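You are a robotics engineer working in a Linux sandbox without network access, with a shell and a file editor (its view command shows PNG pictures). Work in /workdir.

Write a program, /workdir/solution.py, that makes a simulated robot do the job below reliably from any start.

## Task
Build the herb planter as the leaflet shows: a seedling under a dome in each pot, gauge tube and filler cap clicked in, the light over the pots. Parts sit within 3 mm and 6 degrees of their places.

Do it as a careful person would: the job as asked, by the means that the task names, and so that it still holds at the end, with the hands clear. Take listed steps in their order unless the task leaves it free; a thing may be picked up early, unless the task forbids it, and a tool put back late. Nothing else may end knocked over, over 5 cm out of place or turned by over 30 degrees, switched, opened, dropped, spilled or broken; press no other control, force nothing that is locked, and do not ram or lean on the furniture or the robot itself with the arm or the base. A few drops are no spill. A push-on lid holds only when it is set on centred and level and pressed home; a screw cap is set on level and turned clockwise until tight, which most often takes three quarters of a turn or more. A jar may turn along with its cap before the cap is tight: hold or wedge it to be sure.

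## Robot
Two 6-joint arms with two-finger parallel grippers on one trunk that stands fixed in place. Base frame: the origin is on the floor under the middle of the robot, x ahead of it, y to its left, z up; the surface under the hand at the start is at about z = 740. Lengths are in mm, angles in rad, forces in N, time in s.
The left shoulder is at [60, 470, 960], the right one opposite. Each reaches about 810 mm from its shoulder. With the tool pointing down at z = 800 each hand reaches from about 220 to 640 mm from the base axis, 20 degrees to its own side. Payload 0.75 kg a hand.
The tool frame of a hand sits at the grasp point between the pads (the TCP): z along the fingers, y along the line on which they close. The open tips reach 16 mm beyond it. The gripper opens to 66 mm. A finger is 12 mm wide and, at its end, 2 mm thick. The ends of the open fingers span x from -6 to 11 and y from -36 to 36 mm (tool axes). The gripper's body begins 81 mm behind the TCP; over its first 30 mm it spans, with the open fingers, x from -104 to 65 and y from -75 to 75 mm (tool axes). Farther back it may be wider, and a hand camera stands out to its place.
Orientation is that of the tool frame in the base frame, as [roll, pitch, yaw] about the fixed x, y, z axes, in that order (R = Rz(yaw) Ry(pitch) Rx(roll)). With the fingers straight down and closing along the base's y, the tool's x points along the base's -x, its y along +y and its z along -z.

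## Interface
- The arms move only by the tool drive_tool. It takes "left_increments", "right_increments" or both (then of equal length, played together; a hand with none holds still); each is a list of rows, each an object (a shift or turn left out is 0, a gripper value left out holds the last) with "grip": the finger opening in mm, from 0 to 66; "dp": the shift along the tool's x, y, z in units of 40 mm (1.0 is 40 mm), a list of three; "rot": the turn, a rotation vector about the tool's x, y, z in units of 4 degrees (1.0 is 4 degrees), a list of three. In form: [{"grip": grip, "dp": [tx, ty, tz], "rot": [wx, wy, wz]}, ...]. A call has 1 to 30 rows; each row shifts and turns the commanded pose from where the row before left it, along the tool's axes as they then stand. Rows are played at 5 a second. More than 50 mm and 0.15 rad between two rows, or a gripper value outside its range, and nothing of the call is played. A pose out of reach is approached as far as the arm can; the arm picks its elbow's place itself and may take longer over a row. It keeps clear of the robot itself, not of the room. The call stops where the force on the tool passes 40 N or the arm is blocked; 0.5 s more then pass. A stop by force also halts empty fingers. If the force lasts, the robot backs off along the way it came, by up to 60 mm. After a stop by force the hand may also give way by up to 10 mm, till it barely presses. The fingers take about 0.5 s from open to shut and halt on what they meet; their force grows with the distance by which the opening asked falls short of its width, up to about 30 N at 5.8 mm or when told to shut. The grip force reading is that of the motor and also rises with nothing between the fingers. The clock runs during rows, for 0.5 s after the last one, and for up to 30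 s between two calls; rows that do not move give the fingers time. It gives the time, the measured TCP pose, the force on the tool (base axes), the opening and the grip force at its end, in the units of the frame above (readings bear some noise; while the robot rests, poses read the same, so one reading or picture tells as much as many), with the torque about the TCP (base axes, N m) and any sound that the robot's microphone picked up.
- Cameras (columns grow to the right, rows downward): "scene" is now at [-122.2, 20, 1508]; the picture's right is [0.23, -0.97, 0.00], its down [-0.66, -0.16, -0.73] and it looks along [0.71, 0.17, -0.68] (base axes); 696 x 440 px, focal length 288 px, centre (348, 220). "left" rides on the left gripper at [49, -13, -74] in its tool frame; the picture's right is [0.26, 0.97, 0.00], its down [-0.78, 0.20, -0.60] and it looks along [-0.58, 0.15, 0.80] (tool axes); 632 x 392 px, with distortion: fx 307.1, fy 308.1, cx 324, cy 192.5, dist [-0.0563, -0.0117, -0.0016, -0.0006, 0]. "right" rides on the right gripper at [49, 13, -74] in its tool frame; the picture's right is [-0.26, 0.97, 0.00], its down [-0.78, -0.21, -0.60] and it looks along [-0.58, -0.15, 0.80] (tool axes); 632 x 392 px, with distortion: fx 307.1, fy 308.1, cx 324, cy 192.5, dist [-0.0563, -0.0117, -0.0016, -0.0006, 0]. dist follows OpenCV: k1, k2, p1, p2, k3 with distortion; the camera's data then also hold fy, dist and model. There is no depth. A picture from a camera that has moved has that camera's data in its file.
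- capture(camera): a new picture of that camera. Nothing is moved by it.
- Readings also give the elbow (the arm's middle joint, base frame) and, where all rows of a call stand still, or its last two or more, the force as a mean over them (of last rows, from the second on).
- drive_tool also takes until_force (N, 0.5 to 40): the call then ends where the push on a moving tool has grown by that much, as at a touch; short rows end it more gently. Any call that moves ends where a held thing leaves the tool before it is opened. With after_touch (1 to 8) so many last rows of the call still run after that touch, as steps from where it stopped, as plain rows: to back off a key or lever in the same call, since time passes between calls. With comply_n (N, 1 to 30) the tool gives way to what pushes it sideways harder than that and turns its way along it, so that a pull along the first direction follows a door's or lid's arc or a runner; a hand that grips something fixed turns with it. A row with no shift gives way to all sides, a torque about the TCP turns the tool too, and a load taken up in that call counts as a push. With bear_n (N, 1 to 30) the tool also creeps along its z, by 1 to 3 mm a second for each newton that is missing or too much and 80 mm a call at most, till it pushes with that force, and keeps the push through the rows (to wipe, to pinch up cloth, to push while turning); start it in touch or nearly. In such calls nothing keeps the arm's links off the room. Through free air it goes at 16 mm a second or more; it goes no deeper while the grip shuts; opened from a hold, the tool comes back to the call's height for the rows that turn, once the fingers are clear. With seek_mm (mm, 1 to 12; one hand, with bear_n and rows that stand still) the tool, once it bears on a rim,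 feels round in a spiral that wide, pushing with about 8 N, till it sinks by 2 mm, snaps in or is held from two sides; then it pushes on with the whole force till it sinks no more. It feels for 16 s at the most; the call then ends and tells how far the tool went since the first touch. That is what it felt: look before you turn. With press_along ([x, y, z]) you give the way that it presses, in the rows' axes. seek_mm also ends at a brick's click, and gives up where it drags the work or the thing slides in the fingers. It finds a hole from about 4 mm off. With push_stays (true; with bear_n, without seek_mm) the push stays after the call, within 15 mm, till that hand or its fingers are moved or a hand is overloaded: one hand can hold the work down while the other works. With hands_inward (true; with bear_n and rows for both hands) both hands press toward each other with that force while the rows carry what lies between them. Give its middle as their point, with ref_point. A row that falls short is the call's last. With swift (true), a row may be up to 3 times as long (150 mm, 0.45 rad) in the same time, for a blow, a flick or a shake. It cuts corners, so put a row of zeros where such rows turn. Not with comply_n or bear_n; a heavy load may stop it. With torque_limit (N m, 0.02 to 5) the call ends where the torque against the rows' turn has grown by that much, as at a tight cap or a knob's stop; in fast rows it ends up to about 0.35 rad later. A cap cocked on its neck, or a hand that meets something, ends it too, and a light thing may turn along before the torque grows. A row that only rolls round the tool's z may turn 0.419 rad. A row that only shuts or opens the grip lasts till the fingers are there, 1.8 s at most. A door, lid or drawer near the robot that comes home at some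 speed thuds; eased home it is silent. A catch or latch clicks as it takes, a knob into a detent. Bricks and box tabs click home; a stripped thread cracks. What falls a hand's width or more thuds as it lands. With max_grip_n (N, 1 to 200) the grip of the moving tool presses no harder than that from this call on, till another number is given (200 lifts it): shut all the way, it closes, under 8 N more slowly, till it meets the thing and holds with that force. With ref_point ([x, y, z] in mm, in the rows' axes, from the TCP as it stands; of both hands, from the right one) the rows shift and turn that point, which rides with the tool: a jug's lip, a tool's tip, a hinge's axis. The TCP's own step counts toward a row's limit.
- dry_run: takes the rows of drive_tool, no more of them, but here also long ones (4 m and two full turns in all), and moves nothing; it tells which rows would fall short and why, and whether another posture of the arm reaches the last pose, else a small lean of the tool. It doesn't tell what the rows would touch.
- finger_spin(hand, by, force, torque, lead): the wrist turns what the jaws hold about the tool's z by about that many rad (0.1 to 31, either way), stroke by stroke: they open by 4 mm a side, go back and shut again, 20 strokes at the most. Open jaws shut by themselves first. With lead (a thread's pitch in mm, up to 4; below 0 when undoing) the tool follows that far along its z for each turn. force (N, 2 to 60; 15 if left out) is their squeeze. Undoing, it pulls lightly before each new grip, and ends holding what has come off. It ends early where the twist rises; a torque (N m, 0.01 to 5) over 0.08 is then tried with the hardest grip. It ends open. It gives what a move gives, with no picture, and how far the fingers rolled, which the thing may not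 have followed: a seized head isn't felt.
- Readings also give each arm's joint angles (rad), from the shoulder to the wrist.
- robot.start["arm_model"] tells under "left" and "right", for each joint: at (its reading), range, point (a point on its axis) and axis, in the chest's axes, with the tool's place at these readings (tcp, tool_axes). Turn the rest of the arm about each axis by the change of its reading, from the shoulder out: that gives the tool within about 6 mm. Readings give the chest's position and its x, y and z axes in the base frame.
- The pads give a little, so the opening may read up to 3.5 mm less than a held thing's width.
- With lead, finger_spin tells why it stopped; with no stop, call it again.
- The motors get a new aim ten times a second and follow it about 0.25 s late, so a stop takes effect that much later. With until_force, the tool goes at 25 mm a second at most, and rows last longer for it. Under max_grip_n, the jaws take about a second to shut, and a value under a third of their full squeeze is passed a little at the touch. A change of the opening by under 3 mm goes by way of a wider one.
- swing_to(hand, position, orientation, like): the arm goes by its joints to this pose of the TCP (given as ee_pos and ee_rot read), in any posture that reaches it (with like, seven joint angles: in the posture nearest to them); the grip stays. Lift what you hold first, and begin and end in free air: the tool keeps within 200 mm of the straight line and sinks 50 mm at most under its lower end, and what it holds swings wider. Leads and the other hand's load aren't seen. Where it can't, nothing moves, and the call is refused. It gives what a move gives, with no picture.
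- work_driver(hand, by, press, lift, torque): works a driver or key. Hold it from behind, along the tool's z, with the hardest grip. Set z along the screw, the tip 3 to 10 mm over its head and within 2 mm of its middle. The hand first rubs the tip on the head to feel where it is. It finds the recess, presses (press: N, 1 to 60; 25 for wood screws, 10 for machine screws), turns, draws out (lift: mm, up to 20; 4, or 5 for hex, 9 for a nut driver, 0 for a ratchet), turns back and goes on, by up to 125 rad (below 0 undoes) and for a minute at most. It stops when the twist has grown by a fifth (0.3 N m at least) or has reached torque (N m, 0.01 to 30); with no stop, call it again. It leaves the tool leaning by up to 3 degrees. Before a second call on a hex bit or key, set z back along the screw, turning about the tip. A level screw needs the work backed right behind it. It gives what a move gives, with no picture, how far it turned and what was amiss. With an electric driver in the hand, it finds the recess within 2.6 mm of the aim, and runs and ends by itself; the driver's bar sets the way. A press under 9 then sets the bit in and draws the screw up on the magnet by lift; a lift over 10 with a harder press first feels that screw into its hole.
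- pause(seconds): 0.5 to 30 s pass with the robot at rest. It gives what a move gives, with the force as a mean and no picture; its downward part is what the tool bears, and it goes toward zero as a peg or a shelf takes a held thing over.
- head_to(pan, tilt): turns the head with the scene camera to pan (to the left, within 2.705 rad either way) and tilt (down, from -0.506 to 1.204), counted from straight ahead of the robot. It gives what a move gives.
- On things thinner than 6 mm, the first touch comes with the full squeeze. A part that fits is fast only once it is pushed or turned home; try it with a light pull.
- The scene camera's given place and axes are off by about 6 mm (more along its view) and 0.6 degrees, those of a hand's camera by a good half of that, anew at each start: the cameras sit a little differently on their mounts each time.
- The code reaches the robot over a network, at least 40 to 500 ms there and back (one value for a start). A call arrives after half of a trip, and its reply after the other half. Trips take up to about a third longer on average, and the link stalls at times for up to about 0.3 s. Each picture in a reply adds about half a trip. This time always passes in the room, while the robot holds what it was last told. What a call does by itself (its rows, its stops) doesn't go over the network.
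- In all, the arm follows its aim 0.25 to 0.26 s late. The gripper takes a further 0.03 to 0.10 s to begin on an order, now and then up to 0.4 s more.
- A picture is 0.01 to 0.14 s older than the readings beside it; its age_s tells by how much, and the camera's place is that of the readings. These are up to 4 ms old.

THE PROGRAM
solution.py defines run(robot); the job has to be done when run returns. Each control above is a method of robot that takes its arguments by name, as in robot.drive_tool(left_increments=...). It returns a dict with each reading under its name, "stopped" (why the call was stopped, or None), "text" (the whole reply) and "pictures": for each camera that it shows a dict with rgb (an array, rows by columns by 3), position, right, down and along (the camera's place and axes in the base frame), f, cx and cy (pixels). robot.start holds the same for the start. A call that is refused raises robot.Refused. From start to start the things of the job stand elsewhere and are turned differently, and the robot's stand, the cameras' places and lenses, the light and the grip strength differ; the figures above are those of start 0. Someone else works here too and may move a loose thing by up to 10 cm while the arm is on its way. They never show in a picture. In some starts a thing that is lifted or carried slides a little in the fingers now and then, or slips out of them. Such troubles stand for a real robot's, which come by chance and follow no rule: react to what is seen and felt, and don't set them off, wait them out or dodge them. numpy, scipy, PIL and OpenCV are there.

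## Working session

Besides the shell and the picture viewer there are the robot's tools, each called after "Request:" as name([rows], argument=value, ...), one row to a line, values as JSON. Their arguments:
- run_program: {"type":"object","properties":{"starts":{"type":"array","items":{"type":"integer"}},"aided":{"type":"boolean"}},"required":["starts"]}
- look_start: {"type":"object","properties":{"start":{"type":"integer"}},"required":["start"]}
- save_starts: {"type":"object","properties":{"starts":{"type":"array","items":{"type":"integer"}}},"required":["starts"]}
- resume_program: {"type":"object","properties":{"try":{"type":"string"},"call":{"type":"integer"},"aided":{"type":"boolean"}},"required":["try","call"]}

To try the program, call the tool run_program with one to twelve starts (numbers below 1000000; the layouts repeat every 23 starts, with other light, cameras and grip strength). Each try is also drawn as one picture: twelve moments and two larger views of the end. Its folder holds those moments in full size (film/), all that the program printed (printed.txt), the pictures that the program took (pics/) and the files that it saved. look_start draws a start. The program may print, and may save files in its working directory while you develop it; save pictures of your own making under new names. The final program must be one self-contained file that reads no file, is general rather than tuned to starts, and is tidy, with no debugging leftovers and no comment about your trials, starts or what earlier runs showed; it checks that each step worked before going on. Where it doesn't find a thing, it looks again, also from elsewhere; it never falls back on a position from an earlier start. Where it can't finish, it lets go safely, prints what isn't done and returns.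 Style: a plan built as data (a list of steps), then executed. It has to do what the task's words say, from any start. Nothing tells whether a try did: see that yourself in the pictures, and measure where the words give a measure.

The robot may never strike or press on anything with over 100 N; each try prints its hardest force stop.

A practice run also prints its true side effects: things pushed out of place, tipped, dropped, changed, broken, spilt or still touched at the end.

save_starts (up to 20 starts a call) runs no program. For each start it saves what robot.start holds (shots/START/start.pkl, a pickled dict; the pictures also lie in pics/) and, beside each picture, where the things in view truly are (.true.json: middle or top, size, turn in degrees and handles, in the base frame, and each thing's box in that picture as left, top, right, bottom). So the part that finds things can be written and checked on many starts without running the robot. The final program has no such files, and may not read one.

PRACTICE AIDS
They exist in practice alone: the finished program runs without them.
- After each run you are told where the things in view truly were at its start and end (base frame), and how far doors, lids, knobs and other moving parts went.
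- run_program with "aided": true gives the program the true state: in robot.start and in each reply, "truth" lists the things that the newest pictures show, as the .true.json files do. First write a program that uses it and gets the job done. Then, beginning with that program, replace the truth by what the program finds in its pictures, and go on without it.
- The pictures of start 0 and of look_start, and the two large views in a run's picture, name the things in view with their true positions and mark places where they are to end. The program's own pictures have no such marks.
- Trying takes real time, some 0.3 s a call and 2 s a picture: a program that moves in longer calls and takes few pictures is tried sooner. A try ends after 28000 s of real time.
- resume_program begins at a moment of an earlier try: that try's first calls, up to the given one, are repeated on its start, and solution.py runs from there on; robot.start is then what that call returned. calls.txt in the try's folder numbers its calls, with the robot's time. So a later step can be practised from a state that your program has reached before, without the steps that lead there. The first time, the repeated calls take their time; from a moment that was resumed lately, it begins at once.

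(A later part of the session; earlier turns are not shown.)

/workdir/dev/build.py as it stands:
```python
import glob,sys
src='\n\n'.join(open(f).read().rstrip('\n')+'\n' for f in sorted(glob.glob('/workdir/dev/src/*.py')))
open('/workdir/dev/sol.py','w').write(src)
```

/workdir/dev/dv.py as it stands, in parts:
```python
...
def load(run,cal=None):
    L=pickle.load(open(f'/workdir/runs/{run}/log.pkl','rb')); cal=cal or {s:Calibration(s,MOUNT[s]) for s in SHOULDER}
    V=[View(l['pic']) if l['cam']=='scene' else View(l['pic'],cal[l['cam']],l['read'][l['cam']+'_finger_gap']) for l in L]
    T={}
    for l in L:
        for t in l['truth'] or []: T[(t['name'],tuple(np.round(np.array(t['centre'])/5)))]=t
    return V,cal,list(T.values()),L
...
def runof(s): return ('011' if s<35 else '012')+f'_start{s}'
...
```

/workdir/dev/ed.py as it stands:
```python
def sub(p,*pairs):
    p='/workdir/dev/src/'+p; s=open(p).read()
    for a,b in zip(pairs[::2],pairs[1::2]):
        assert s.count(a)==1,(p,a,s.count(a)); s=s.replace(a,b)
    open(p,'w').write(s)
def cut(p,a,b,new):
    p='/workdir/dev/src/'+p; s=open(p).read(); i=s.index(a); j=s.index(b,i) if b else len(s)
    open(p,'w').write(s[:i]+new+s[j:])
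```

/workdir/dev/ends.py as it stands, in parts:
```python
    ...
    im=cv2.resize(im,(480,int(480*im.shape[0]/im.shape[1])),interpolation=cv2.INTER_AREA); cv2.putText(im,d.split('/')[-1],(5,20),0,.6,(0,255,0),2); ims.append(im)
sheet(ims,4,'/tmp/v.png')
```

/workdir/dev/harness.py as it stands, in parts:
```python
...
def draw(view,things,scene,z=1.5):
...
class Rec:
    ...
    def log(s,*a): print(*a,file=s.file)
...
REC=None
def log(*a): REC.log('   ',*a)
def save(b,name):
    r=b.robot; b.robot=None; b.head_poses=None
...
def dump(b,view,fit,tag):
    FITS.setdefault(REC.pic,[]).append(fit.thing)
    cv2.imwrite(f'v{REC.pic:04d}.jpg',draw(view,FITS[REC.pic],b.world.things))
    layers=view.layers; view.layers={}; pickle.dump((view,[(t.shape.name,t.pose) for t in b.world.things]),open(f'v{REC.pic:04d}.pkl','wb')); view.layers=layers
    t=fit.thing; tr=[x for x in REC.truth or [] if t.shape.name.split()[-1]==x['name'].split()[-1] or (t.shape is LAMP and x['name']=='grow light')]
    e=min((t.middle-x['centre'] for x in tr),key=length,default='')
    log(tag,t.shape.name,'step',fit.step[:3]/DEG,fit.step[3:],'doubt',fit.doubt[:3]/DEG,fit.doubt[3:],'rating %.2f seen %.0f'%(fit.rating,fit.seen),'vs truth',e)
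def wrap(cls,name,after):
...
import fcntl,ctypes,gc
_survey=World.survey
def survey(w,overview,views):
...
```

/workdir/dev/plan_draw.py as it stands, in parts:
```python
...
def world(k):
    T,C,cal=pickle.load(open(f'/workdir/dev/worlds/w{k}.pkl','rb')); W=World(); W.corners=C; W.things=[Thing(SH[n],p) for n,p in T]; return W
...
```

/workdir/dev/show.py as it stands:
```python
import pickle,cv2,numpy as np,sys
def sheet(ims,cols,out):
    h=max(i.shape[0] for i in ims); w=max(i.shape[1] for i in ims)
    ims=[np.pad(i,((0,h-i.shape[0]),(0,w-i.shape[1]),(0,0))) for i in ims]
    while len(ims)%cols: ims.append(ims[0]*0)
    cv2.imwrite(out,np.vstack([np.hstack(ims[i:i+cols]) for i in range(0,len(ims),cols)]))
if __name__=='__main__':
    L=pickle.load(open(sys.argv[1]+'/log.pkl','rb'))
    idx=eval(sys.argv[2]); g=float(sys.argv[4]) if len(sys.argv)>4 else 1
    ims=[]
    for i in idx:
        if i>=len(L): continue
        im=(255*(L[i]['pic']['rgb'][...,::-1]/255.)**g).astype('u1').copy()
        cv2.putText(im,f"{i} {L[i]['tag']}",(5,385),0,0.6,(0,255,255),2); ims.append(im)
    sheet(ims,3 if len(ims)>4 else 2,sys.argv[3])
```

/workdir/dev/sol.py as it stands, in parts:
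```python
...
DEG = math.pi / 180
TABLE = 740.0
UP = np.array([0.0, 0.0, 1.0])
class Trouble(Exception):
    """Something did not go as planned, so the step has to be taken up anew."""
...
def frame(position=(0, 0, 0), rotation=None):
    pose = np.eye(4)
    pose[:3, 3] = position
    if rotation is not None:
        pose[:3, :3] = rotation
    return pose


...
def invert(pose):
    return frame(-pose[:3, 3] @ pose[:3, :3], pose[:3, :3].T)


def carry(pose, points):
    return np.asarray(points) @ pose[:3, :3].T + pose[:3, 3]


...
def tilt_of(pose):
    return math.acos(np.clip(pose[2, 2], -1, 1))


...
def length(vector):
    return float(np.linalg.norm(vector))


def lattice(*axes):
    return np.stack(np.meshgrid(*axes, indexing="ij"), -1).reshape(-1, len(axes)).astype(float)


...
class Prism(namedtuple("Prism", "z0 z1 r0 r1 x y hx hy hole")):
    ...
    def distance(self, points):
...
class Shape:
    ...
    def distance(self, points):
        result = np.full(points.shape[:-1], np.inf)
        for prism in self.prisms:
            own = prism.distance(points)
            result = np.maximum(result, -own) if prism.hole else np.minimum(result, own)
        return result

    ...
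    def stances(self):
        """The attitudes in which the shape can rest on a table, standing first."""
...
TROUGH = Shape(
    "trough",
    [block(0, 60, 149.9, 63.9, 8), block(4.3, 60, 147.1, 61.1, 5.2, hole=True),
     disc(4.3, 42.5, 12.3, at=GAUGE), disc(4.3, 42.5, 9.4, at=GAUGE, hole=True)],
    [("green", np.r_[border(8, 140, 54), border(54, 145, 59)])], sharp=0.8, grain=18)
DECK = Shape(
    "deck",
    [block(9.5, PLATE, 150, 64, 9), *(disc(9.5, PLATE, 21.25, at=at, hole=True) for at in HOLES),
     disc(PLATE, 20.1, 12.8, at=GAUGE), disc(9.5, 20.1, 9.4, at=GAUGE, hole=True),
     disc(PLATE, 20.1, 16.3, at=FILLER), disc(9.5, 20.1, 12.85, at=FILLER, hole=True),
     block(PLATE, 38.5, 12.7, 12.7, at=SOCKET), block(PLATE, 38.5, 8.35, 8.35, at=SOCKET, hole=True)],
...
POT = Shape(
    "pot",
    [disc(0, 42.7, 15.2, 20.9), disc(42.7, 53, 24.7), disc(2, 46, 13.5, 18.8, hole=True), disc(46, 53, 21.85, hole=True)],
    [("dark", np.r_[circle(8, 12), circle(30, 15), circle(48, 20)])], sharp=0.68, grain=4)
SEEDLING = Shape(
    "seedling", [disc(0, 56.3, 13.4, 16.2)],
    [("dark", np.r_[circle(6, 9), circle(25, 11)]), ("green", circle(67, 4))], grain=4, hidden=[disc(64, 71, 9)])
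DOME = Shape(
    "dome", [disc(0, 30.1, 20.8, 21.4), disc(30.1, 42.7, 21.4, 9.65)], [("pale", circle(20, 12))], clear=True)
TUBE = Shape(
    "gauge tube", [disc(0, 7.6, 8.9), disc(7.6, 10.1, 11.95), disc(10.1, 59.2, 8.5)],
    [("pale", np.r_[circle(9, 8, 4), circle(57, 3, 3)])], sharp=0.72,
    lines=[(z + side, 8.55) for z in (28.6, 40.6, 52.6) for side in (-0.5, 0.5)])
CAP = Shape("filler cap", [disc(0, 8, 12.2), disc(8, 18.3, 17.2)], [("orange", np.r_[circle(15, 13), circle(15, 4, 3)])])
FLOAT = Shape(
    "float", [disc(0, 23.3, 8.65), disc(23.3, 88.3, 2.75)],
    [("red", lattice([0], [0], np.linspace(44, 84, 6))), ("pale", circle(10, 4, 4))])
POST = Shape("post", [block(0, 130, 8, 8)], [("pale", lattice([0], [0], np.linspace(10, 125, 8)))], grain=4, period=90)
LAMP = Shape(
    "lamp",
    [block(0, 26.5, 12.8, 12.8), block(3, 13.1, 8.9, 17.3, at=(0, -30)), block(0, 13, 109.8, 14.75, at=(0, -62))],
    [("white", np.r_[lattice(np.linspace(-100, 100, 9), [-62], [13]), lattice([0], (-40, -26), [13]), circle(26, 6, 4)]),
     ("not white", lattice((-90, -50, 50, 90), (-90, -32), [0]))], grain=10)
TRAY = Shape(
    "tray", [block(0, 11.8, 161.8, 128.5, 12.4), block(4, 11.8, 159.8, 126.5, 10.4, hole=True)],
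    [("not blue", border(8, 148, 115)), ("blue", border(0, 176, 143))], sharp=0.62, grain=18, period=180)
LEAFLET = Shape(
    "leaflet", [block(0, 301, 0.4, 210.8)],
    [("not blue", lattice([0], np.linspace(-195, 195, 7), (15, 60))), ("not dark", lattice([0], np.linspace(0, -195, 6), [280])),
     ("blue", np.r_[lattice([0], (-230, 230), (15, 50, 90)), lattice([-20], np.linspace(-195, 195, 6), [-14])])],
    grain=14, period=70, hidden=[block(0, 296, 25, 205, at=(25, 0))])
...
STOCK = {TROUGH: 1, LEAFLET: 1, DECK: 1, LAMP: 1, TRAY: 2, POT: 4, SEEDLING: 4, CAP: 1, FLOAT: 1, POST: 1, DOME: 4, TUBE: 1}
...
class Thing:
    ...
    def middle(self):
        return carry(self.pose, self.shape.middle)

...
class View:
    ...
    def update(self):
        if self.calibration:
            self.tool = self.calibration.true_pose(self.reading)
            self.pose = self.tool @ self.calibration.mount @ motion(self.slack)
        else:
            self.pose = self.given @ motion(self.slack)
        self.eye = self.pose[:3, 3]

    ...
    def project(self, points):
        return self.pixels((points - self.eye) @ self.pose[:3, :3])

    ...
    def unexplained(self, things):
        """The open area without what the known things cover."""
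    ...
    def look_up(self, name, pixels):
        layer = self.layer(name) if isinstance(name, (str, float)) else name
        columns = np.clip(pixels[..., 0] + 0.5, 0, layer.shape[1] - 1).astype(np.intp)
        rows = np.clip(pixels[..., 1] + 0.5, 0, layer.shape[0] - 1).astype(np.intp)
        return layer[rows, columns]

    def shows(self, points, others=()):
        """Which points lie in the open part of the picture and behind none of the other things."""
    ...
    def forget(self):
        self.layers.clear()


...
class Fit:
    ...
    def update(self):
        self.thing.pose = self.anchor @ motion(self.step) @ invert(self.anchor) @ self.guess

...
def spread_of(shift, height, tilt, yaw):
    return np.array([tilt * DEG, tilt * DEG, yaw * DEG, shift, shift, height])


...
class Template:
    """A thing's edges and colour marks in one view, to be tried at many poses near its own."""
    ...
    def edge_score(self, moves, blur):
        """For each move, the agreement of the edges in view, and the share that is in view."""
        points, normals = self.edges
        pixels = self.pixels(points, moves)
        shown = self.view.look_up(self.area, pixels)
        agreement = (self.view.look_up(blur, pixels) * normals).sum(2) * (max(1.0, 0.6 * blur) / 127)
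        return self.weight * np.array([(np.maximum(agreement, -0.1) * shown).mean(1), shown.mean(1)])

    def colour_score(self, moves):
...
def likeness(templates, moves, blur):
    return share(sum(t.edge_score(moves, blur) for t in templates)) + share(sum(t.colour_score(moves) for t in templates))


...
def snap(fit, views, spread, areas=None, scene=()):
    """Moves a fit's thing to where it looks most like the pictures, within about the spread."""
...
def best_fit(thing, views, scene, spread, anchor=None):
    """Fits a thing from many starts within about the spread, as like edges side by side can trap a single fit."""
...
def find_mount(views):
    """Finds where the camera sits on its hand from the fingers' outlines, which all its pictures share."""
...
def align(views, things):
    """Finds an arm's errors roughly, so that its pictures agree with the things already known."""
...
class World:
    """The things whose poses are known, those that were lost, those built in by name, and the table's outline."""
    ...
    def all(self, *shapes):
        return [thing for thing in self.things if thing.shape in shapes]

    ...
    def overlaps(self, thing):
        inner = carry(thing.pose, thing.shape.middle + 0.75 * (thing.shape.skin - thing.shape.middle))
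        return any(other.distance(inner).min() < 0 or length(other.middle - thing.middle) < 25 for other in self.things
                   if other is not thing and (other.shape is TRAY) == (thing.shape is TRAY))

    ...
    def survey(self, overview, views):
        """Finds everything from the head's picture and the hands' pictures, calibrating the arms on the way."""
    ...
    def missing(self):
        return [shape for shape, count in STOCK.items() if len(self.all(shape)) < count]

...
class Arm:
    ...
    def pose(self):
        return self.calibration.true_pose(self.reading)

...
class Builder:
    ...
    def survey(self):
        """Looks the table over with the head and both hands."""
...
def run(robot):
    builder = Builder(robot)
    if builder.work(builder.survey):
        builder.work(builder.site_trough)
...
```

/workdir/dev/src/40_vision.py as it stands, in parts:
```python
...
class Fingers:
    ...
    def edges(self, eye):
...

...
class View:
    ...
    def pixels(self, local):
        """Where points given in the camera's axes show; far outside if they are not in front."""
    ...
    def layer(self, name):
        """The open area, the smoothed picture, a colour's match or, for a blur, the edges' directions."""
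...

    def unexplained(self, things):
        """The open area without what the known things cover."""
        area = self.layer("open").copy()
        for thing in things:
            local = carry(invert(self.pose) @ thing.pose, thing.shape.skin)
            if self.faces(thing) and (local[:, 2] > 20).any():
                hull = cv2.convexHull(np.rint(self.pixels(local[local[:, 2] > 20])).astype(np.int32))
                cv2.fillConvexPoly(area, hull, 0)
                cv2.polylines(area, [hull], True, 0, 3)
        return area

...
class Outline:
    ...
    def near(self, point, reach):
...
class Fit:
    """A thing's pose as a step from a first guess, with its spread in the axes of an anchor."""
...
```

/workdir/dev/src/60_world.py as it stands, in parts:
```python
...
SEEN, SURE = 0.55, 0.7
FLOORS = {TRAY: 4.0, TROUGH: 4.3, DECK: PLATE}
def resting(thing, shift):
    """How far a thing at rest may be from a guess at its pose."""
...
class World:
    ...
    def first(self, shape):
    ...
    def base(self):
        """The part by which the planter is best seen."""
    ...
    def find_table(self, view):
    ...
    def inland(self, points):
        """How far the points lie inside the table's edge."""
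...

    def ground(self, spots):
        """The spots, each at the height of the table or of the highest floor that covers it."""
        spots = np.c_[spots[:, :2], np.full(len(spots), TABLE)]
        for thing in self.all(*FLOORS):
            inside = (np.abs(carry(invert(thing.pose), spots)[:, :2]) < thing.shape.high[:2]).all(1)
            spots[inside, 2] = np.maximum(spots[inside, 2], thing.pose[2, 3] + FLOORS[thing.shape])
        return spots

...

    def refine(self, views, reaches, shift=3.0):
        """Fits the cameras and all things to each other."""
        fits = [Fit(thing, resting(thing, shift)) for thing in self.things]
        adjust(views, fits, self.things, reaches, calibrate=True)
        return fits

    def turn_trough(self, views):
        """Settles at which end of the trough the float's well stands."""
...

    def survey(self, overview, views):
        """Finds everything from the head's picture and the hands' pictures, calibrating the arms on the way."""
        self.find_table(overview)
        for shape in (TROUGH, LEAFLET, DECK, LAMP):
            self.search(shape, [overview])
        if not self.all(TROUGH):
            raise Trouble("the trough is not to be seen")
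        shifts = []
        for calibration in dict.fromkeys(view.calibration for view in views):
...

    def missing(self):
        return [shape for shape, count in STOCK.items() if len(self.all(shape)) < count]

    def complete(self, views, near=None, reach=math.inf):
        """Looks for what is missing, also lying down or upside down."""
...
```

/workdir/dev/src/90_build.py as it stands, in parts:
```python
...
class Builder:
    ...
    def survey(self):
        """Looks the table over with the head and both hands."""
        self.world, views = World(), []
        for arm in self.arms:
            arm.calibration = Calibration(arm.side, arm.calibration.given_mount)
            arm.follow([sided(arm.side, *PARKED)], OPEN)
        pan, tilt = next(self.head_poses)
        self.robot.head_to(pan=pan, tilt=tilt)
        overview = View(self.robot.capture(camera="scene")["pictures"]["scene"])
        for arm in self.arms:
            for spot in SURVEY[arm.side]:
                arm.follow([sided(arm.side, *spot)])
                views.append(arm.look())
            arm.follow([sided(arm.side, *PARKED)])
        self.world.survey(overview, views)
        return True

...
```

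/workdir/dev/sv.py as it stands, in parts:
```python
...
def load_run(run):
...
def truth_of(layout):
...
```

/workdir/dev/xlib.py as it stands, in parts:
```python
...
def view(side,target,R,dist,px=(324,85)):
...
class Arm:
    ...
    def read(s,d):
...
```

```bash
cd /workdir/dev; cat dv.py; ls -d /workdir/runs/03[1-3]*/cp_survey.pkl | wc -l; cat > bench.py <<'E'
from sv import *
import harness
def case(run):
    V,cal=load_run(run); b,n=pickle.load(open(f'/workdir/runs/{run}/cp_survey.pkl','rb'))
    for a in b.arms:
        c=cal[a.side]; c.values[:]=a.calibration.values; c.seen_mount=a.calibration.seen_mount
    for v in V: v.update()
    S=truth_of(int(run.split('start')[1])%23)
    return V,b.world,S
RUNS=[f.split('/')[-2] for f in sorted(glob.glob('/workdir/runs/03[1-3]*/cp_survey.pkl'))]
E
python - <<'E'
from bench import *
for rn in ('033_start46','033_start65','033_start66'):
    V,W,S=case(rn); print(rn,[(t.shape.name,t.middle.round().tolist(),round(tilt_of(t.pose)/DEG)) for t in W.all(POST,TUBE)])
    print([(t.shape.name,t.middle.round().tolist()) for t in S if t.shape in (POST,TUBE)])
E
```

```text
import os; os.environ['OMP_NUM_THREADS']=os.environ['OPENBLAS_NUM_THREADS']='1'
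import sys,pickle,time,glob; sys.path.insert(0,'/workdir/dev')
exec(open('/workdir/dev/build.py').read())
import sol; from sol import *
from show import sheet
np.set_printoptions(suppress=True,linewidth=170,precision=2)
def reading_of(rd,side): return frame(rd[side+'_ee_pos'],Rotation.from_euler('xyz',rd[side+'_ee_rot']).as_matrix())
MOUNT={'left':frame((48.6,-12.8,-73.9),turn((-0.544,-0.419,1.265))),'right':frame((48.6,12.8,-74.3),turn((-0.448,-0.583,1.760)))}
def load(run,cal=None):
    L=pickle.load(open(f'/workdir/runs/{run}/log.pkl','rb')); cal=cal or {s:Calibration(s,MOUNT[s]) for s in SHOULDER}
    V=[View(l['pic']) if l['cam']=='scene' else View(l['pic'],cal[l['cam']],l['read'][l['cam']+'_finger_gap']) for l in L]
    T={}
    for l in L:
        for t in l['truth'] or []: T[(t['name'],tuple(np.round(np.array(t['centre'])/5)))]=t
    return V,cal,list(T.values()),L
NAMES={'planter trough':'TROUGH','planter deck':'DECK','seedling pot':'POT','basil seedling':'SEEDLING','seedling dome':'DOME','level float':'FLOAT','light post':'POST'}
def true_things(T):
    out=[]
    for t in T:
        if t['name'] in NAMES:
            th=Thing(getattr(sol,NAMES[t['name']]),upright(*t['centre'][:2],t['foot_top_z'][0],t['yaw']*DEG))
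            if not any(length(o.middle-th.middle)<8 for o in out): out.append(th)
    return out
def draw(view,things,z=1,scene=None,gamma=1,crop=None,mask=True):
    im=(255*(view.rgb[...,::-1]/255.)**gamma).astype('u1')
    if mask:
        m=view.layer('open'); im[(m==0)&(cv2.dilate(m,np.ones((3,3)))>0)]=(255,0,255)
    im=cv2.resize(im,None,fx=z,fy=z,interpolation=cv2.INTER_CUBIC)
    for t in things:
        if not view.faces(t): continue
        o=Outline(view,t,things if scene is None else scene)
        if not len(o.points): continue
        o.measure(2); ok=(o.strength>0)&(abs(o.misses())<1.1)
        for u,k in zip((view.project(carry(t.pose,o.points))+.5)*z-.5,ok):
            cv2.circle(im,tuple(np.rint(u*8).astype(int).tolist()),8 if z>1.4 else 4,(0,255,255) if k else (0,0,255),-1,cv2.LINE_AA,3)
    if crop is not None:
        c=(view.project(np.array(crop[0],float))*z).astype(int); r=int(crop[1]*z); im=np.pad(im,((r,r),(r,r),(0,0))); c=np.clip(c,0,[im.shape[1]-2*r,im.shape[0]-2*r]); im=im[c[1]:c[1]+2*r,c[0]:c[0]+2*r]
    return im

def topdown(v,z,x0=200,x1=850,y0=-650,y1=750,res=1.5):
    X,Y=np.meshgrid(np.arange(x1,x0,-res),np.arange(y1,y0,-res),indexing='ij'); u=v.project(np.stack([X,Y,0*X+z],-1)).astype('f4')
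    return cv2.remap(v.rgb[...,::-1],u,None,cv2.INTER_LINEAR),v.look_up('open',u)
def runof(s): return ('011' if s<35 else '012')+f'_start{s}'
def calibrated(s):
    V,cal,T,L=load(runof(s)); S=true_things(T)
    for side in cal:
        vs=[v for v in V if v.calibration is cal[side]]; sup=find_mount(vs); assert sup>.6,(s,side,sup)
        cal[side].values[12:14]-=align(vs,[t for t in S if t.shape in(TROUGH,DECK,POT)]); [v.update() for v in vs]
    F=[Fit(t,spread_of(.4,.3,2 if t.shape is DECK else .1,.4)) for t in S]
    adjust(V,F,S,(10,7,5,3,2,2),True)
    for v in V: v.forget()
    return V,S,F

def truecal(s):
    f=f'/tmp/tc{s}.pkl'
    if not os.path.exists(f):
        V,S,F=calibrated(s); cal={v.calibration.side:v.calibration for v in V if v.calibration}
        pickle.dump(({k:(c.values,c.seen_mount) for k,c in cal.items()},[v.slack for v in V],[(t.shape.name,t.pose,ff.support) for t,ff in zip(S,F)]),open(f,'wb'))
    C,SL,S=pickle.load(open(f,'rb')); V,cal,T,L=load(runof(s))
    for k in cal: cal[k].values[:]=C[k][0]; cal[k].seen_mount=C[k][1]
    for v,sl in zip(V,SL): v.slack[:]=sl; v.update()
    return V,[Thing(getattr(sol,n.upper()),p) for n,p,_ in S],[x[2] for x in S]

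def compare(found,S):
    """rigid 2D fit, then residuals"""
    pairs=[]
    for t in S:
        c=[f for f in found if f.shape is t.shape]
        if c: pairs.append((t,min(c,key=lambda f:length(f.pose[:2,3]-t.pose[:2,3]))))
    A=np.array([t.pose[:2,3] for t,f in pairs]); B=np.array([f.pose[:2,3] for t,f in pairs]); ok=np.linalg.norm(A-B,axis=1)<25
    a,b=A[ok].mean(0),B[ok].mean(0); M=(B[ok]-b).T@(A[ok]-a); ang=np.arctan2(M[0,1]-M[1,0],M[0,0]+M[1,1]); R=turn((0,0,ang))[:2,:2]
    e=np.linalg.norm((B-b)@R.T+a-A,axis=1)
    yaws={t.shape.name:round(float(wrapped(yaw_of(f.pose)+ang-yaw_of(t.pose),t.shape.period)/DEG),1) for t,f in pairs if not t.shape.round}
    return f'maxerr {e.max():.1f} {list(yaws.values())}'
30
033_start46 [('gauge tube', [360.0, -313.0, 773.0], 0)]
[('post', [604.0, 250.0, 809.0])]
033_start65 [('post', [611.0, 324.0, 824.0], 0)]
[('post', [612.0, 321.0, 809.0])]
033_start66 [('post', [557.0, 371.0, 808.0], 0), ('gauge tube', [752.0, 303.0, 748.0], 94)]
[('post', [562.0, 368.0, 809.0])]
```

```bash
cd /workdir/dev; cat >> bench.py <<'E'
SHP={s.name:s for s in STOCK}
def ref(run,V,W,shape):
    k=int(run.split('start')[1])%23
    T,C,cal=pickle.load(open(f'/workdir/dev/worlds/w{k}.pkl','rb')); out=[]
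    for n,p in T:
        if n==shape.name:
            t=Thing(shape,p); sc=[o for o in W.things if o.shape is not shape]
            f=best_fit(t,V[1:],sc,spread_of(6,.3,.1,6 if not shape.round else .01)); out.append(f)
    return out
def crops(V,t,scene,r=60,z=2):
    ims=[]
    for v in V:
        if v.shows(t.middle[None]+np.array([[0,0,-20],[0,0,0],[0,0,20]]),[o for o in scene if o.shape is not t.shape]).any():
            ims.append(draw(v,[],z,crop=(t.middle,r),mask=False))
    return ims
E
python - <<'E'
from bench import *
ims=[]
for rn,sh in (('033_start46',POST),('033_start65',POST),('033_start65',TUBE),('033_start66',TUBE)):
    V,W,S=case(rn); f,=ref(rn,V,W,sh); t=f.thing
    solid=[o for o in W.things if o.shape not in (TRAY,sh)]
    areas={v:v.unexplained(solid) for v in V}
    print(rn,sh.name,t.middle,'rating %.2f seen %.0f'%(f.rating,f.seen), 'room',min(o.distance(t.pose[:3,3]+10*UP) for o in solid))
    I=np.eye(4)[None]
    for i,v in enumerate(V):
        tp=Template(v,t,areas[v],most=36); c=tp.colour_score(I)[:,0]; e=tp.edge_score(I,1.0)[:,0]
        w=v.look_up(areas[v],v.project(t.pose[:3,3]+20*UP))
        if c[1]>0: print('   ',i,'w %.2f'%tp.weight,'worth',w,'colour',c/tp.weight,'edge',e/tp.weight)
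    ims+=(crops(V,t,W.things,50,2)+[np.zeros((200,200,3),'u1')]*7)[:7]
sheet(ims,7,'/tmp/v.png')
E
```

```text
033_start46 post [606.7 249.3 809.3] rating 1.05 seen 290 room 59.349460342410765
    0 w 0.30 worth 1 colour [1. 1.] edge [0.4 1. ]
    1 w 0.69 worth 1 colour [0.9 1. ] edge [0.7 1. ]
    3 w 0.70 worth 1 colour [0.6 1. ] edge [0.7 1. ]
    6 w 0.55 worth 1 colour [0.2 0.9] edge [0.6 0.9]
    11 w 0.77 worth 1 colour [0.9 0.9] edge [0.5 0.8]
    12 w 0.75 worth 1 colour [0.2 0.2] edge [0.2 0.3]
    15 w 1.00 worth 1 colour [0.2 1. ] edge [0.5 1. ]
    17 w 1.00 worth 1 colour [0.6 0.6] edge [0.3 0.5]
033_start65 post [610.8 324.  808.4] rating 1.00 seen 286 room 60.25524389528376
    0 w 0.30 worth 1 colour [1. 1.] edge [0.3 1. ]
    1 w 0.57 worth 1 colour [0.9 1. ] edge [0.6 1. ]
    3 w 0.54 worth 1 colour [0.8 1. ] edge [0.5 0.8]
    6 w 0.43 worth 1 colour [0.4 0.5] edge [0.4 0.6]
    11 w 0.68 worth 1 colour [1. 1.] edge [0.6 0.9]
    15 w 1.00 worth 1 colour [0.7 0.9] edge [0.5 0.7]
    16 w 1.00 worth 1 colour [1. 1.] edge [0.7 1. ]
033_start65 gauge tube [ 561.3 -397.5  750.5] rating 0.84 seen 320 room 11.156043477234258
    0 w 0.30 worth 1 colour [0.9 1. ] edge [0.2 1. ]
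    5 w 0.57 worth 1 colour [0.8 1. ] edge [0.2 1. ]
    7 w 1.00 worth 1 colour [0.7 1. ] edge [0.2 0.9]
    8 w 1.00 worth 1 colour [1. 1.] edge [0.4 1. ]
    9 w 1.00 worth 0 colour [0.4 0.6] edge [0.1 0.3]
    10 w 0.90 worth 1 colour [1. 1.] edge [0.3 1. ]
    13 w 0.37 worth 0 colour [0.4 0.4] edge [0.1 0.4]
033_start66 gauge tube [ 420.  -145.8  772.7] rating 0.97 seen 617 room 33.42761261560064
    0 w 0.30 worth 1 colour [1. 1.] edge [0.2 1. ]
    1 w 1.00 worth 1 colour [0.7 0.7] edge [0.4 0.7]
    2 w 1.00 worth 1 colour [1. 1.] edge [0.6 1. ]
    4 w 1.00 worth 1 colour [1. 1.] edge [0.4 1. ]
    5 w 1.00 worth 1 colour [1. 1.] edge [0.5 1. ]
    6 w 1.00 worth 0 colour [0.6 0.6] edge [0.2 0.4]
    8 w 1.00 worth 1 colour [1. 1.] edge [0.3 0.9]
    9 w 0.61 worth 1 colour [1. 1.] edge [0.3 1. ]
    13 w 1.00 worth 1 colour [1. 1.] edge [0.3 0.9]
    14 w 0.81 worth 1 colour [1. 1.] edge [0.2 1. ]
```

View /tmp/v.png

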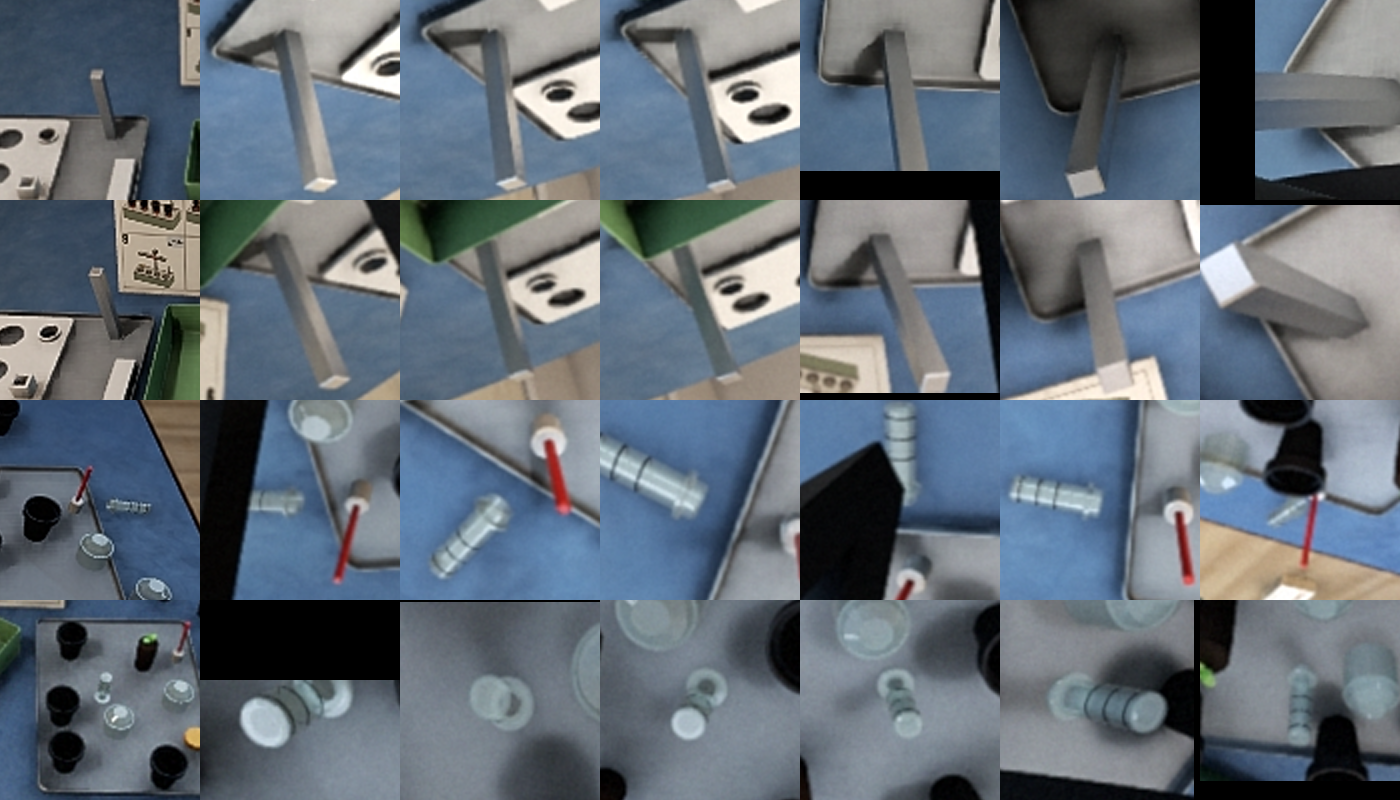

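```bash
cd /workdir/dev; cat > t61.py <<'E'
from bench import *
import sys
rn=sys.argv[1]; V,cal=load_run(rn); W=World()
_scan=sol.scan
def scan(shape,stance,views,areas,spots,count):
    P=_scan(shape,stance,views,areas,spots,count)
    if shape in (POST,TUBE): print('scan',shape.name,round(tilt_of(stance)/DEG),[p[:3,3].round().astype(int).tolist() for p in P])
    return P
sol.scan=scan
_adj=sol.adjust
def adjust(views,fits,*a,**k):
    r=_adj(views,fits,*a,**k)
    if len(fits)==1 and fits[0].thing.shape in (POST,TUBE): f=fits[0]; print('    ',f.thing.middle.round(),'r %.2f seen %.0f'%(f.rating,f.seen),W.overlaps(f.thing))
    return r
sol.adjust=adjust
_s=World.search
def search(w,shape,views,*a):
    if shape is CAP and len(a)==1:
        for v in views: v.forget()
        pickle.dump((w,views),open(f'/tmp/pre_{rn}.pkl','wb'))
    _s(w,shape,views,*a); print('found',shape.name,[t.middle.round().tolist() for t in w.all(shape)])
World.search=search
W.survey(V[0],V[1:])
E
(python t61.py 033_start66 > /tmp/o66.txt; python t61.py 033_start65 > /tmp/o65.txt) & python t61.py 033_start46 > /tmp/o46.txt; wait; grep -A100 "found float" /tmp/o66.txt | head -34 | cut -c1-200;  grep -A100 "found float" /tmp/o46.txt | head -14 | cut -c1-200; grep -A100 "found float" /tmp/o65.txt | cut -c1-200
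```

```text
found float [[569.0, -445.0, 789.0]]
scan post 0 [[804, -272, 740], [784, -268, 740], [420, 268, 759], [596, 248, 759], [448, 320, 759], [500, -128, 745], [832, 564, 740], [336, -296, 745]]
     [420. 271. 824.] r 0.41 seen 151 False
     [596. 247. 824.] r 0.48 seen 372 False
     [447. 321. 824.] r 0.40 seen 112 False
     [ 496. -126.  810.] r 0.36 seen 438 False
     [833. 565. 805.] r 0.36 seen 182 False
     [ 336. -295.  810.] r 0.51 seen 255 False
found post []
found dome [[523.0, -571.0, 761.0], [369.0, -250.0, 766.0], [539.0, -283.0, 766.0], [428.0, -396.0, 766.0]]
scan gauge tube 0 [[360, -313, 745], [420, 203, 759], [399, 203, 759], [450, 203, 759], [372, 203, 759], [435, 203, 759], [360, 203, 759], [558, -436, 745]]
     [ 360. -313.  774.] r 1.03 seen 359 False
     [420. 203. 789.] r 0.39 seen 249 False
     [398. 205. 789.] r 0.31 seen 235 False
found float [[558.0, -349.0, 788.0]]
scan post 0 [[612, 324, 745], [536, 168, 744], [728, -84, 740], [596, 320, 745], [372, 392, 745], [388, 392, 745], [884, 668, 740], [744, -84, 740]]
     [611. 324. 810.] r 0.94 seen 357 False
     [533. 167. 809.] r 0.30 seen 526 False
     [607. 326. 810.] r 0.58 seen 365 False
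     [371. 391. 810.] r 0.30 seen 240 False
     [387. 390. 810.] r 0.33 seen 225 False
     [885. 672. 805.] r 0.42 seen 113 False
found post [[611.0, 324.0, 810.0]]
found dome [[476.0, -28.0, 761.0], [521.0, 57.0, 761.0], [394.0, -406.0, 762.0], [467.0, -352.0, 766.0]]
scan gauge tube 0 [[326, -129, 744], [497, -249, 744], [569, -207, 744], [581, -363, 744], [491, -279, 744], [392, 330, 745], [440, -180, 744], [566, -222, 744]]
     [ 327. -132.  774.] r 0.54 seen 527 False
     [ 495. -249.  774.] r 0.47 seen 431 False
     [ 577. -362.  774.] r 0.55 seen 316 False
     [394. 330. 774.] r 0.48 seen 263 False
found gauge tube []
scan gauge tube 0 [[530, 471, 756], [590, 468, 756], [452, 474, 756], [386, 477, 756], [518, 474, 756], [497, -249, 744], [491, 336, 745], [569, -207, 744]]
     [529. 471. 785.] r 0.50 seen 437 False
     [589. 470. 785.] r 0.50 seen 372 False
     [449. 474. 785.] r 0.46 seen 397 False
     [388. 476. 785.] r 0.48 seen 450 False
     [516. 477. 785.] r 0.44 seen 403 False
     [ 495. -249.  774.] r 0.47 seen 430 False
     [489. 335. 774.] r 0.32 seen 405 False
scan gauge tube 94 [[752, -25, 753], [720, -76, 753], [337, -135, 753], [489, 403, 768], [494, 440, 768], [548, -279, 757], [508, 419, 768], [438, -184, 757]]
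scan gauge tube 180 [[482, 336, 804], [488, 324, 804], [590, 468, 815], [452, 474, 815], [482, 414, 815], [329, -132, 803], [500, 324, 804], [389, 474, 815]]
     [485. 329. 773.] r 0.37 seen 361 False
     [487. 324. 775.] r 0.37 seen 359 False
     [591. 467. 783.] r 0.56 seen 367 False
     [449. 474. 782.] r 0.54 seen 396 False
     [ 330. -132.  773.] r 0.46 seen 516 False
     [498. 323. 774.] r 0.33 seen 389 False
     [388. 474. 783.] r 0.59 seen 444 False
found gauge tube []Traceback (most recent call last):
  File "/workdir/dev/t61.py", line 1, in <module>
    from bench import *
  File "/workdir/dev/bench.py", line 1, in <module>
    from sv import *
  File "/workdir/dev/sv.py", line 1, in <module>
    from dv import *
  File "/workdir/dev/dv.py", line 6, in <module>
    np.set_printoptions(suppress=True,linewidth=170,precision=2)
    ^^
NameError: name 'np' is not defined
```

```bash
cd /workdir/dev; sed -i "s#^open('/workdir/dev/sol.py','w').write(src)#import os\nif open('/workdir/dev/sol.py').read()!=src: open('/workdir/dev/sol.tmp','w').write(src); os.replace('/workdir/dev/sol.tmp','/workdir/dev/sol.py')#" build.py; cat build.py; python t61.py 033_start66 > /tmp/o66.txt;  grep  "found tray" /tmp/o*.txt; grep -A100 "found dome" /tmp/o66.txt | head -44 | cut -c1-200; python - <<'E'
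from bench import *
for rn in RUNS:
    b,n=pickle.load(open(f'/workdir/runs/{rn}/cp_survey.pkl','rb')); W=b.world
    print(rn,[round(t.pose[2,3]) for t in W.all(TRAY,DECK,LAMP,POST)],[s.name for s in W.missing()],[(t.shape.name,round(tilt_of(t.pose)/DEG)) for t in W.things if tilt_of(t.pose)>.2 and t.shape is not LEAFLET])
E
```

```text
import glob,sys
src='\n\n'.join(open(f).read().rstrip('\n')+'\n' for f in sorted(glob.glob('/workdir/dev/src/*.py')))
import os
if open('/workdir/dev/sol.py').read()!=src: open('/workdir/dev/sol.tmp','w').write(src); os.replace('/workdir/dev/sol.tmp','/workdir/dev/sol.py')
/tmp/o46.txt:found tray [[492.0, -343.0, 746.0], [481.0, 323.0, 762.0]]
/tmp/o65.txt:found tray [[481.0, -249.0, 746.0], [490.0, 403.0, 746.0]]
/tmp/o66.txt:found tray [[426.0, 426.0, 746.0], [769.0, 148.0, 746.0]]
found dome [[308.0, -411.0, 761.0]]
scan gauge tube 0 [[410, 468, 758], [431, 471, 758], [449, 474, 758], [386, 465, 758], [356, 462, 758], [317, 453, 758], [368, 462, 758], [398, 468, 758]]
     [413. 470. 787.] r 0.49 seen 423 False
     [428. 471. 787.] r 0.31 seen 389 False
     [453. 472. 787.] r 0.27 seen 454 False
     [387. 465. 787.] r 0.37 seen 454 False
     [357. 458. 787.] r 0.21 seen 438 False
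     [317. 452. 787.] r 0.29 seen 341 False
     [369. 460. 787.] r 0.24 seen 462 False
     [399. 466. 787.] r 0.43 seen 451 False
found gauge tube []
found pot [[516.0, -102.0, 767.0]]
found seedling [[652.0, -282.0, 775.0], [486.0, -217.0, 776.0], [606.0, -346.0, 775.0]]
found filler cap []
found float [[501.0, -275.0, 784.0]]
found dome [[309.0, -410.0, 761.0], [428.0, -392.0, 761.0]]
scan gauge tube 0 [[644, -75, 740], [644, 123, 744], [641, 36, 744], [644, 102, 744], [644, -42, 740], [641, 48, 744], [641, 18, 744], [644, -63, 740]]
     [640. -71. 770.] r 0.58 seen 623 False
     [644. 123. 774.] r 0.59 seen 591 False
     [643.  41. 773.] r 0.68 seen 597 False
     [644. 101. 773.] r 0.58 seen 555 False
     [643. -39. 770.] r 0.48 seen 533 False
     [644.  47. 773.] r 0.69 seen 606 False
     [640.  19. 773.] r 0.52 seen 584 False
     [641. -67. 770.] r 0.59 seen 617 False
scan gauge tube 94 [[662, -46, 753], [740, -49, 753], [647, 13, 756], [643, 117, 756], [644, 149, 756], [647, -2, 756], [644, 164, 756], [717, 308, 756]]
     [645.  41. 753.] r 0.53 seen 537 False
     [644. 145. 754.] r 0.53 seen 532 False
     [640. 119. 755.] r 0.56 seen 513 False
     [645.  29. 753.] r 0.59 seen 515 False
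     [641. 134. 756.] r 0.52 seen 547 False
     [749. 305. 752.] r 0.47 seen 72 False
scan gauge tube 180 [[644, 135, 803], [644, -72, 799], [641, 81, 803], [644, -42, 799], [644, -18, 799], [749, 306, 803], [641, 42, 803], [644, -54, 799]]
     [643. 137. 774.] r 0.54 seen 593 False
     [641. -70. 770.] r 0.58 seen 624 False
     [642.  83. 774.] r 0.50 seen 567 False
     [643. -40. 770.] r 0.49 seen 537 False
     [643. -18. 770.] r 0.56 seen 522 False
     [750. 304. 772.] r 0.54 seen 69 False
     [643.  41. 772.] r 0.68 seen 550 False
     [641. -53. 769.] r 0.50 seen 583 False
found gauge tube []
031_start1 [743, 743, 741, 740, 745] [] []
031_start2 [743, 744, 740, 740, 743] [] []
031_start3 [743, 744, 741, 740, 744] [] []
031_start4 [744, 743, 740, 741, 744] [] []
031_start5 [744, 744, 739, 741, 744] [] []
031_start6 [742, 744, 740, 741, 744] [] []
032_start1 [743, 743, 741, 741, 745] [] []
032_start10 [744, 744, 741, 741, 744] [] []
032_start11 [745, 745, 740, 740, 743] [] []
032_start12 [741, 743, 741, 740, 741] [] []
032_start13 [744, 744, 740, 741, 744] [] []
032_start3 [743, 744, 741, 740, 744] [] []
032_start4 [744, 744, 740, 740, 744] [] []
032_start5 [744, 744, 741, 739, 744] [] []
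032_start6 [742, 744, 740, 740, 744] [] []
032_start7 [743, 745, 741, 738, 740] [] []
032_start8 [743, 745, 741, 740, 744] [] []
032_start9 [746, 745, 740, 738, 744] ['pot', 'seedling', 'filler cap', 'float', 'dome'] []
033_start46 [745, 747, 741, 754] ['post'] []
033_start48 [743, 744, 741, 741, 744] [] []
033_start55 [744, 744, 741, 740, 744] [] []
033_start60 [743, 744, 740, 741, 744] [] []
033_start61 [744, 743, 741, 741, 744] [] []
033_start62 [744, 744, 741, 741, 744] [] []
033_start63 [743, 745, 741, 739, 744] [] []
033_start64 [744, 743, 741, 741, 744] [] []
033_start65 [744, 745, 740, 754, 759] ['gauge tube'] []
033_start66 [743, 744, 740, 740, 743] [] [('gauge tube', 94)]
033_start67 [743, 745, 740, 740, 744] [] []
033_start68 [744, 744, 741, 740, 744] [] []Traceback (most recent call last):
  File "/workdir/dev/t61.py", line 23, in <module>
    W.survey(V[0],V[1:])
    ~~~~~~~~^^^^^^^^^^^^
  File "/workdir/dev/harness.py", line 137, in survey
    try: return _survey(w,overview,views)
                ~~~~~~~^^^^^^^^^^^^^^^^^^
  File "/workdir/dev/sol.py", line 1099, in survey
    raise Trouble("several parts are not to be seen")
sol.Trouble: several parts are not to be seen
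```

```bash
cd /workdir/dev; python - <<'E'
from ed import *
sub('40_vision.py',
'''    def unexplained(self, things):
        """The open area without what the known things cover."""
        area = self.layer("open").copy()
''','''    def unexplained(self, things, floors=()):
        """The open area without what the known things cover, and without the edges of the floors."""
        area = self.layer("open").copy()
        for floor in floors:
            points, spans = floor.shape.edges(carry(invert(floor.pose), self.eye))
            ends = carry(invert(self.pose) @ floor.pose, np.stack([points - spans / 2, points + spans / 2], 1))
            cv2.polylines(area, list(np.rint(self.pixels(ends[(ends[..., 2] > 60).all(1)])).astype(np.int32)), False, 0, 4)
''')
cut('60_world.py','    def ground(','    def refine(','''    def ground(self, spots, floors=FLOORS):
        """The spots, each at the height of the table or of the highest floor that covers it."""
        spots = np.c_[spots[:, :2], np.full(len(spots), TABLE)]
        for thing in self.all(*floors):
            inside = (np.abs(carry(invert(thing.pose), spots)[:, :2]) < thing.shape.high[:2]).all(1)
            spots[inside, 2] = np.maximum(spots[inside, 2], thing.pose[2, 3] + FLOORS[thing.shape])
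        return spots

    def spots(self, grain, margin=0.0, near=None, reach=math.inf, floors=FLOORS):
        """A grid of spots on the table, perhaps only those within reach of a point."""
        spots = lattice(*(np.arange(low, high, grain) for low, high in zip(self.corners.min(0), self.corners.max(0))))
        spots = spots[self.inland(spots) > margin]
        return self.ground(spots if near is None else spots[np.linalg.norm(spots - near[:2], axis=1) < reach], floors)

    def overlaps(self, thing):
        """Whether a thing would stand where a known one does."""
        inner = carry(thing.pose, thing.shape.middle + 0.75 * (thing.shape.skin - thing.shape.middle))
        others = self.all(TRAY, TROUGH, LEAFLET) if thing.shape is TRAY else [other for other in self.things if other.shape is not TRAY]
        return any(other.distance(inner).min() < 0 or length(other.middle - thing.middle) < 25 for other in others if other is not thing)

    def search(self, shape, views, count=1, fallen=False, near=None, reach=math.inf):
        """Adds up to count more things of one shape that the views show; fallen ones may lie anyhow, also on the planter."""
        floors = () if shape is TRAY else FLOORS if fallen else (TRAY,)
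        spots = self.spots(shape.grain, 0.6 * (shape.high - shape.middle)[:2].min(), near, reach, floors)
        solid = [thing for thing in self.things if thing.shape not in floors]
        for thing in solid if shape.grain < 5 else self.all(TROUGH, LEAFLET, shape):
            spots = spots[thing.distance(spots + 10 * UP) > 5]
        areas = {view: view.unexplained(solid, self.all(*floors)) for view in views}
        rated, found, step = [], [], 0.7 * shape.grain
        for stance in shape.stances[:None if fallen else 1] if len(spots) else ():
            for pose in scan(shape, stance, views, areas, spots, count + 9):
                thing = Thing(shape, pose)
                fit = Fit(thing, resting(thing, 2 * shape.grain))
                snap(fit, views, np.array([0, 0, step / shape.radius, step, step, 0]), areas)
                if not self.overlaps(fit.thing):
                    adjust(views, [fit], self.things, (4, 3, 2))
                    templates = [Template(view, fit.thing, areas[view]) for view in views]
                    rated.append((fit.rating + likeness(templates, np.eye(4)[None], 1.0)[0], fit))
        for _, fit in sorted(rated, key=lambda pair: -pair[0]):
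            log("candidate", shape.name, fit.thing.middle, round(tilt_of(fit.thing.pose) / DEG), "%.2f rating %.2f seen %.0f" % (_, fit.rating, fit.seen))
            if fit.rating > SURE and len(found) < count and not self.overlaps(fit.thing):
                found.append(fit.thing)
                self.things.append(fit.thing)

''')
cut('60_world.py','    def survey(','    def missing(','''    def calibrate(self, overview, views):
        """Finds the large things in the head's picture, and calibrates the arms on them."""
        self.find_table(overview)
        for shape in (TROUGH, LEAFLET, DECK, LAMP):
            self.search(shape, [overview])
        if not self.all(TROUGH):
            raise Trouble("the trough is not to be seen")
        shifts = []
        for calibration in dict.fromkeys(view.calibration for view in views):
            own = [view for view in views if view.calibration is calibration]
            find_mount(own)
            shifts.append(align(own, self.things))
        move = frame((*np.mean(shifts, 0), 0))
        for thing in self.things:
            thing.pose = move @ thing.pose
        overview.given = move @ overview.given
        overview.update()
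        views = [overview, *views]
        self.refine(views, (14, 10, 7, 5), 15.0)
        self.turn_trough(views)
        self.refine(views, (5, 4, 3), 10.0)
        self.find_table(overview)

    def take_stock(self, views):
        """Finds the other things, the plain ones first, and betters the calibration with each group."""
        for group in ((TRAY,), (POT, SEEDLING), (CAP, FLOAT, POST, DOME, TUBE)):
            for shape in group:
                self.search(shape, views, STOCK[shape])
            fits = self.refine(views, (4, 3, 2))
        self.things = [fit.thing for fit in fits if fit.rating > SURE or fit.thing.shape is TROUGH]
        if self.missing():
            self.complete(views)
            self.refine(views, (4, 3, 2))
        if len(self.things) < sum(STOCK.values()) - 3:
            raise Trouble("several parts are not to be seen")
        self.built["trough"] = self.first(TROUGH)
        self.lost = [Thing(shape, self.base.pose) for shape in self.missing() if shape not in (TRAY, LEAFLET)]

''')
sub('90_build.py','        self.world.survey(overview, views)\n','        self.world.calibrate(overview, views)\n        self.world.take_stock([overview, *views])\n')
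s=open('harness.py').read()
s=s[:s.index('_survey=World.survey')]+'''def locked(name):
    f0=getattr(World,name)
    def g(w,*a):
        files=[open(f'/tmp/survey{k}.lock','w') for k in range(3)]; got=None
        with open('/tmp/surveyq.lock','w') as q:
            fcntl.flock(q,fcntl.LOCK_EX)
            while got is None:
                for f in files:
                    try: fcntl.flock(f,fcntl.LOCK_EX|fcntl.LOCK_NB); got=f; break
                    except OSError: pass
                else:
                    import select; select.select([],[],[],1.0)
        try: return f0(w,*a)
        finally:
            for v in [*a[:-1],*a[-1]]: v.forget()
            gc.collect(); ctypes.CDLL('libc.so.6').malloc_trim(0)
            for f in files: f.close()
    setattr(World,name,g)
locked('calibrate'); locked('take_stock')
'''
s=s.replace("def log(*a): REC.log('   ',*a)","def log(*a):\n    if REC and a[0]!='candidate': REC.log('   ',*a)")
open('harness.py','w').write(s)
E
python build.py; mkdir -p /tmp/pre; cat > b1.py <<'E'
from bench import *
ALL=RUNS+[runof(s) for s in range(23,46)]
def views_of(rn):
    if rn[:2]=='01': V,cal,T,L=load(rn); return V
    return load_run(rn)[0]
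def judge(W,rn):
    k=int(rn.split('start')[1])%23; T=pickle.load(open(f'/workdir/dev/worlds/w{k}.pkl','rb'))[0]; R=[Thing(SHP[n],p) for n,p in T]
    same=lambda a,b:a.shape is b.shape and length(a.middle-b.middle)<22 and abs(a.middle[2]-b.middle[2])<(3 if a.shape.grain<5 else 6) and abs(tilt_of(a.pose)-tilt_of(b.pose))<.3
    f=lambda t:(t.shape.name,t.middle.round().astype(int).tolist(),round(tilt_of(t.pose)/DEG))
    return [f(r) for r in R if not any(same(r,t) for t in W.things)],[f(t) for t in W.things if not any(same(r,t) for r in R)]
if __name__=='__main__':
    for rn in ALL[int(sys.argv[1])::2]:
        V=views_of(rn); W=World(); t=time.process_time()
        try: W.calibrate(V[0],V[1:])
        except Trouble as e: print(rn,e)
        for v in V: v.forget()
        pickle.dump((W,V),open(f'/tmp/pre/{rn}.pkl','wb'))
        m,x=judge(W,rn); print(rn,len(V),'%.0fs'%(time.process_time()-t),[a for a in m if a[0] in('trough','deck','lamp','leaflet')],x,flush=True)
E
python b1.py 0 > /tmp/b1_0.txt 2>&1 & python b1.py 1 > /tmp/b1_1.txt 2>&1; wait; cat /tmp/b1_?.txt | sort
```

```text
011_start23 19 8s [] []
011_start24 19 8s [] []
011_start25 19 7s [] []
011_start26 19 8s [] []
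011_start27 19 7s [] []
011_start28 19 8s [] []
011_start29 19 7s [] []
011_start30 19 7s [] []
011_start31 19 7s [] []
011_start32 19 8s [] []
011_start33 19 8s [] []
011_start34 19 7s [] []
012_start35 19 8s [] []
012_start36 19 8s [] []
012_start37 19 8s [] []
012_start38 19 8s [] []
012_start39 19 8s [] []
012_start40 19 8s [] []
012_start41 19 9s [] []
012_start42 19 8s [] []
012_start43 19 8s [] []
012_start44 19 9s [] []
012_start45 19 8s [] []
031_start1 19 8s [] []
031_start2 19 8s [] []
031_start3 19 8s [] []
031_start4 19 8s [] []
031_start5 19 8s [] []
031_start6 19 8s [] []
032_start1 19 8s [] []
032_start10 19 8s [] []
032_start11 19 7s [] []
032_start12 19 8s [] []
032_start13 19 8s [] []
032_start3 19 8s [] []
032_start4 19 8s [] []
032_start5 19 8s [] []
032_start6 19 8s [] []
032_start7 19 7s [] []
032_start8 19 8s [] []
032_start9 19 8s [] []
033_start46 19 8s [] []
033_start48 19 8s [] []
033_start55 19 8s [] []
033_start60 19 8s [] []
033_start61 19 8s [] []
033_start62 19 8s [] []
033_start63 19 7s [] []
033_start64 19 8s [] []
033_start65 19 7s [] []
033_start66 19 8s [('leaflet', [735, 101, 862], 30)] [('leaflet', [754, 103, 853], 32)]
033_start67 19 7s [('leaflet', [761, 7, 855], 31)] [('leaflet', [753, 12, 862], 30)]
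033_start68 19 8s [] []
```

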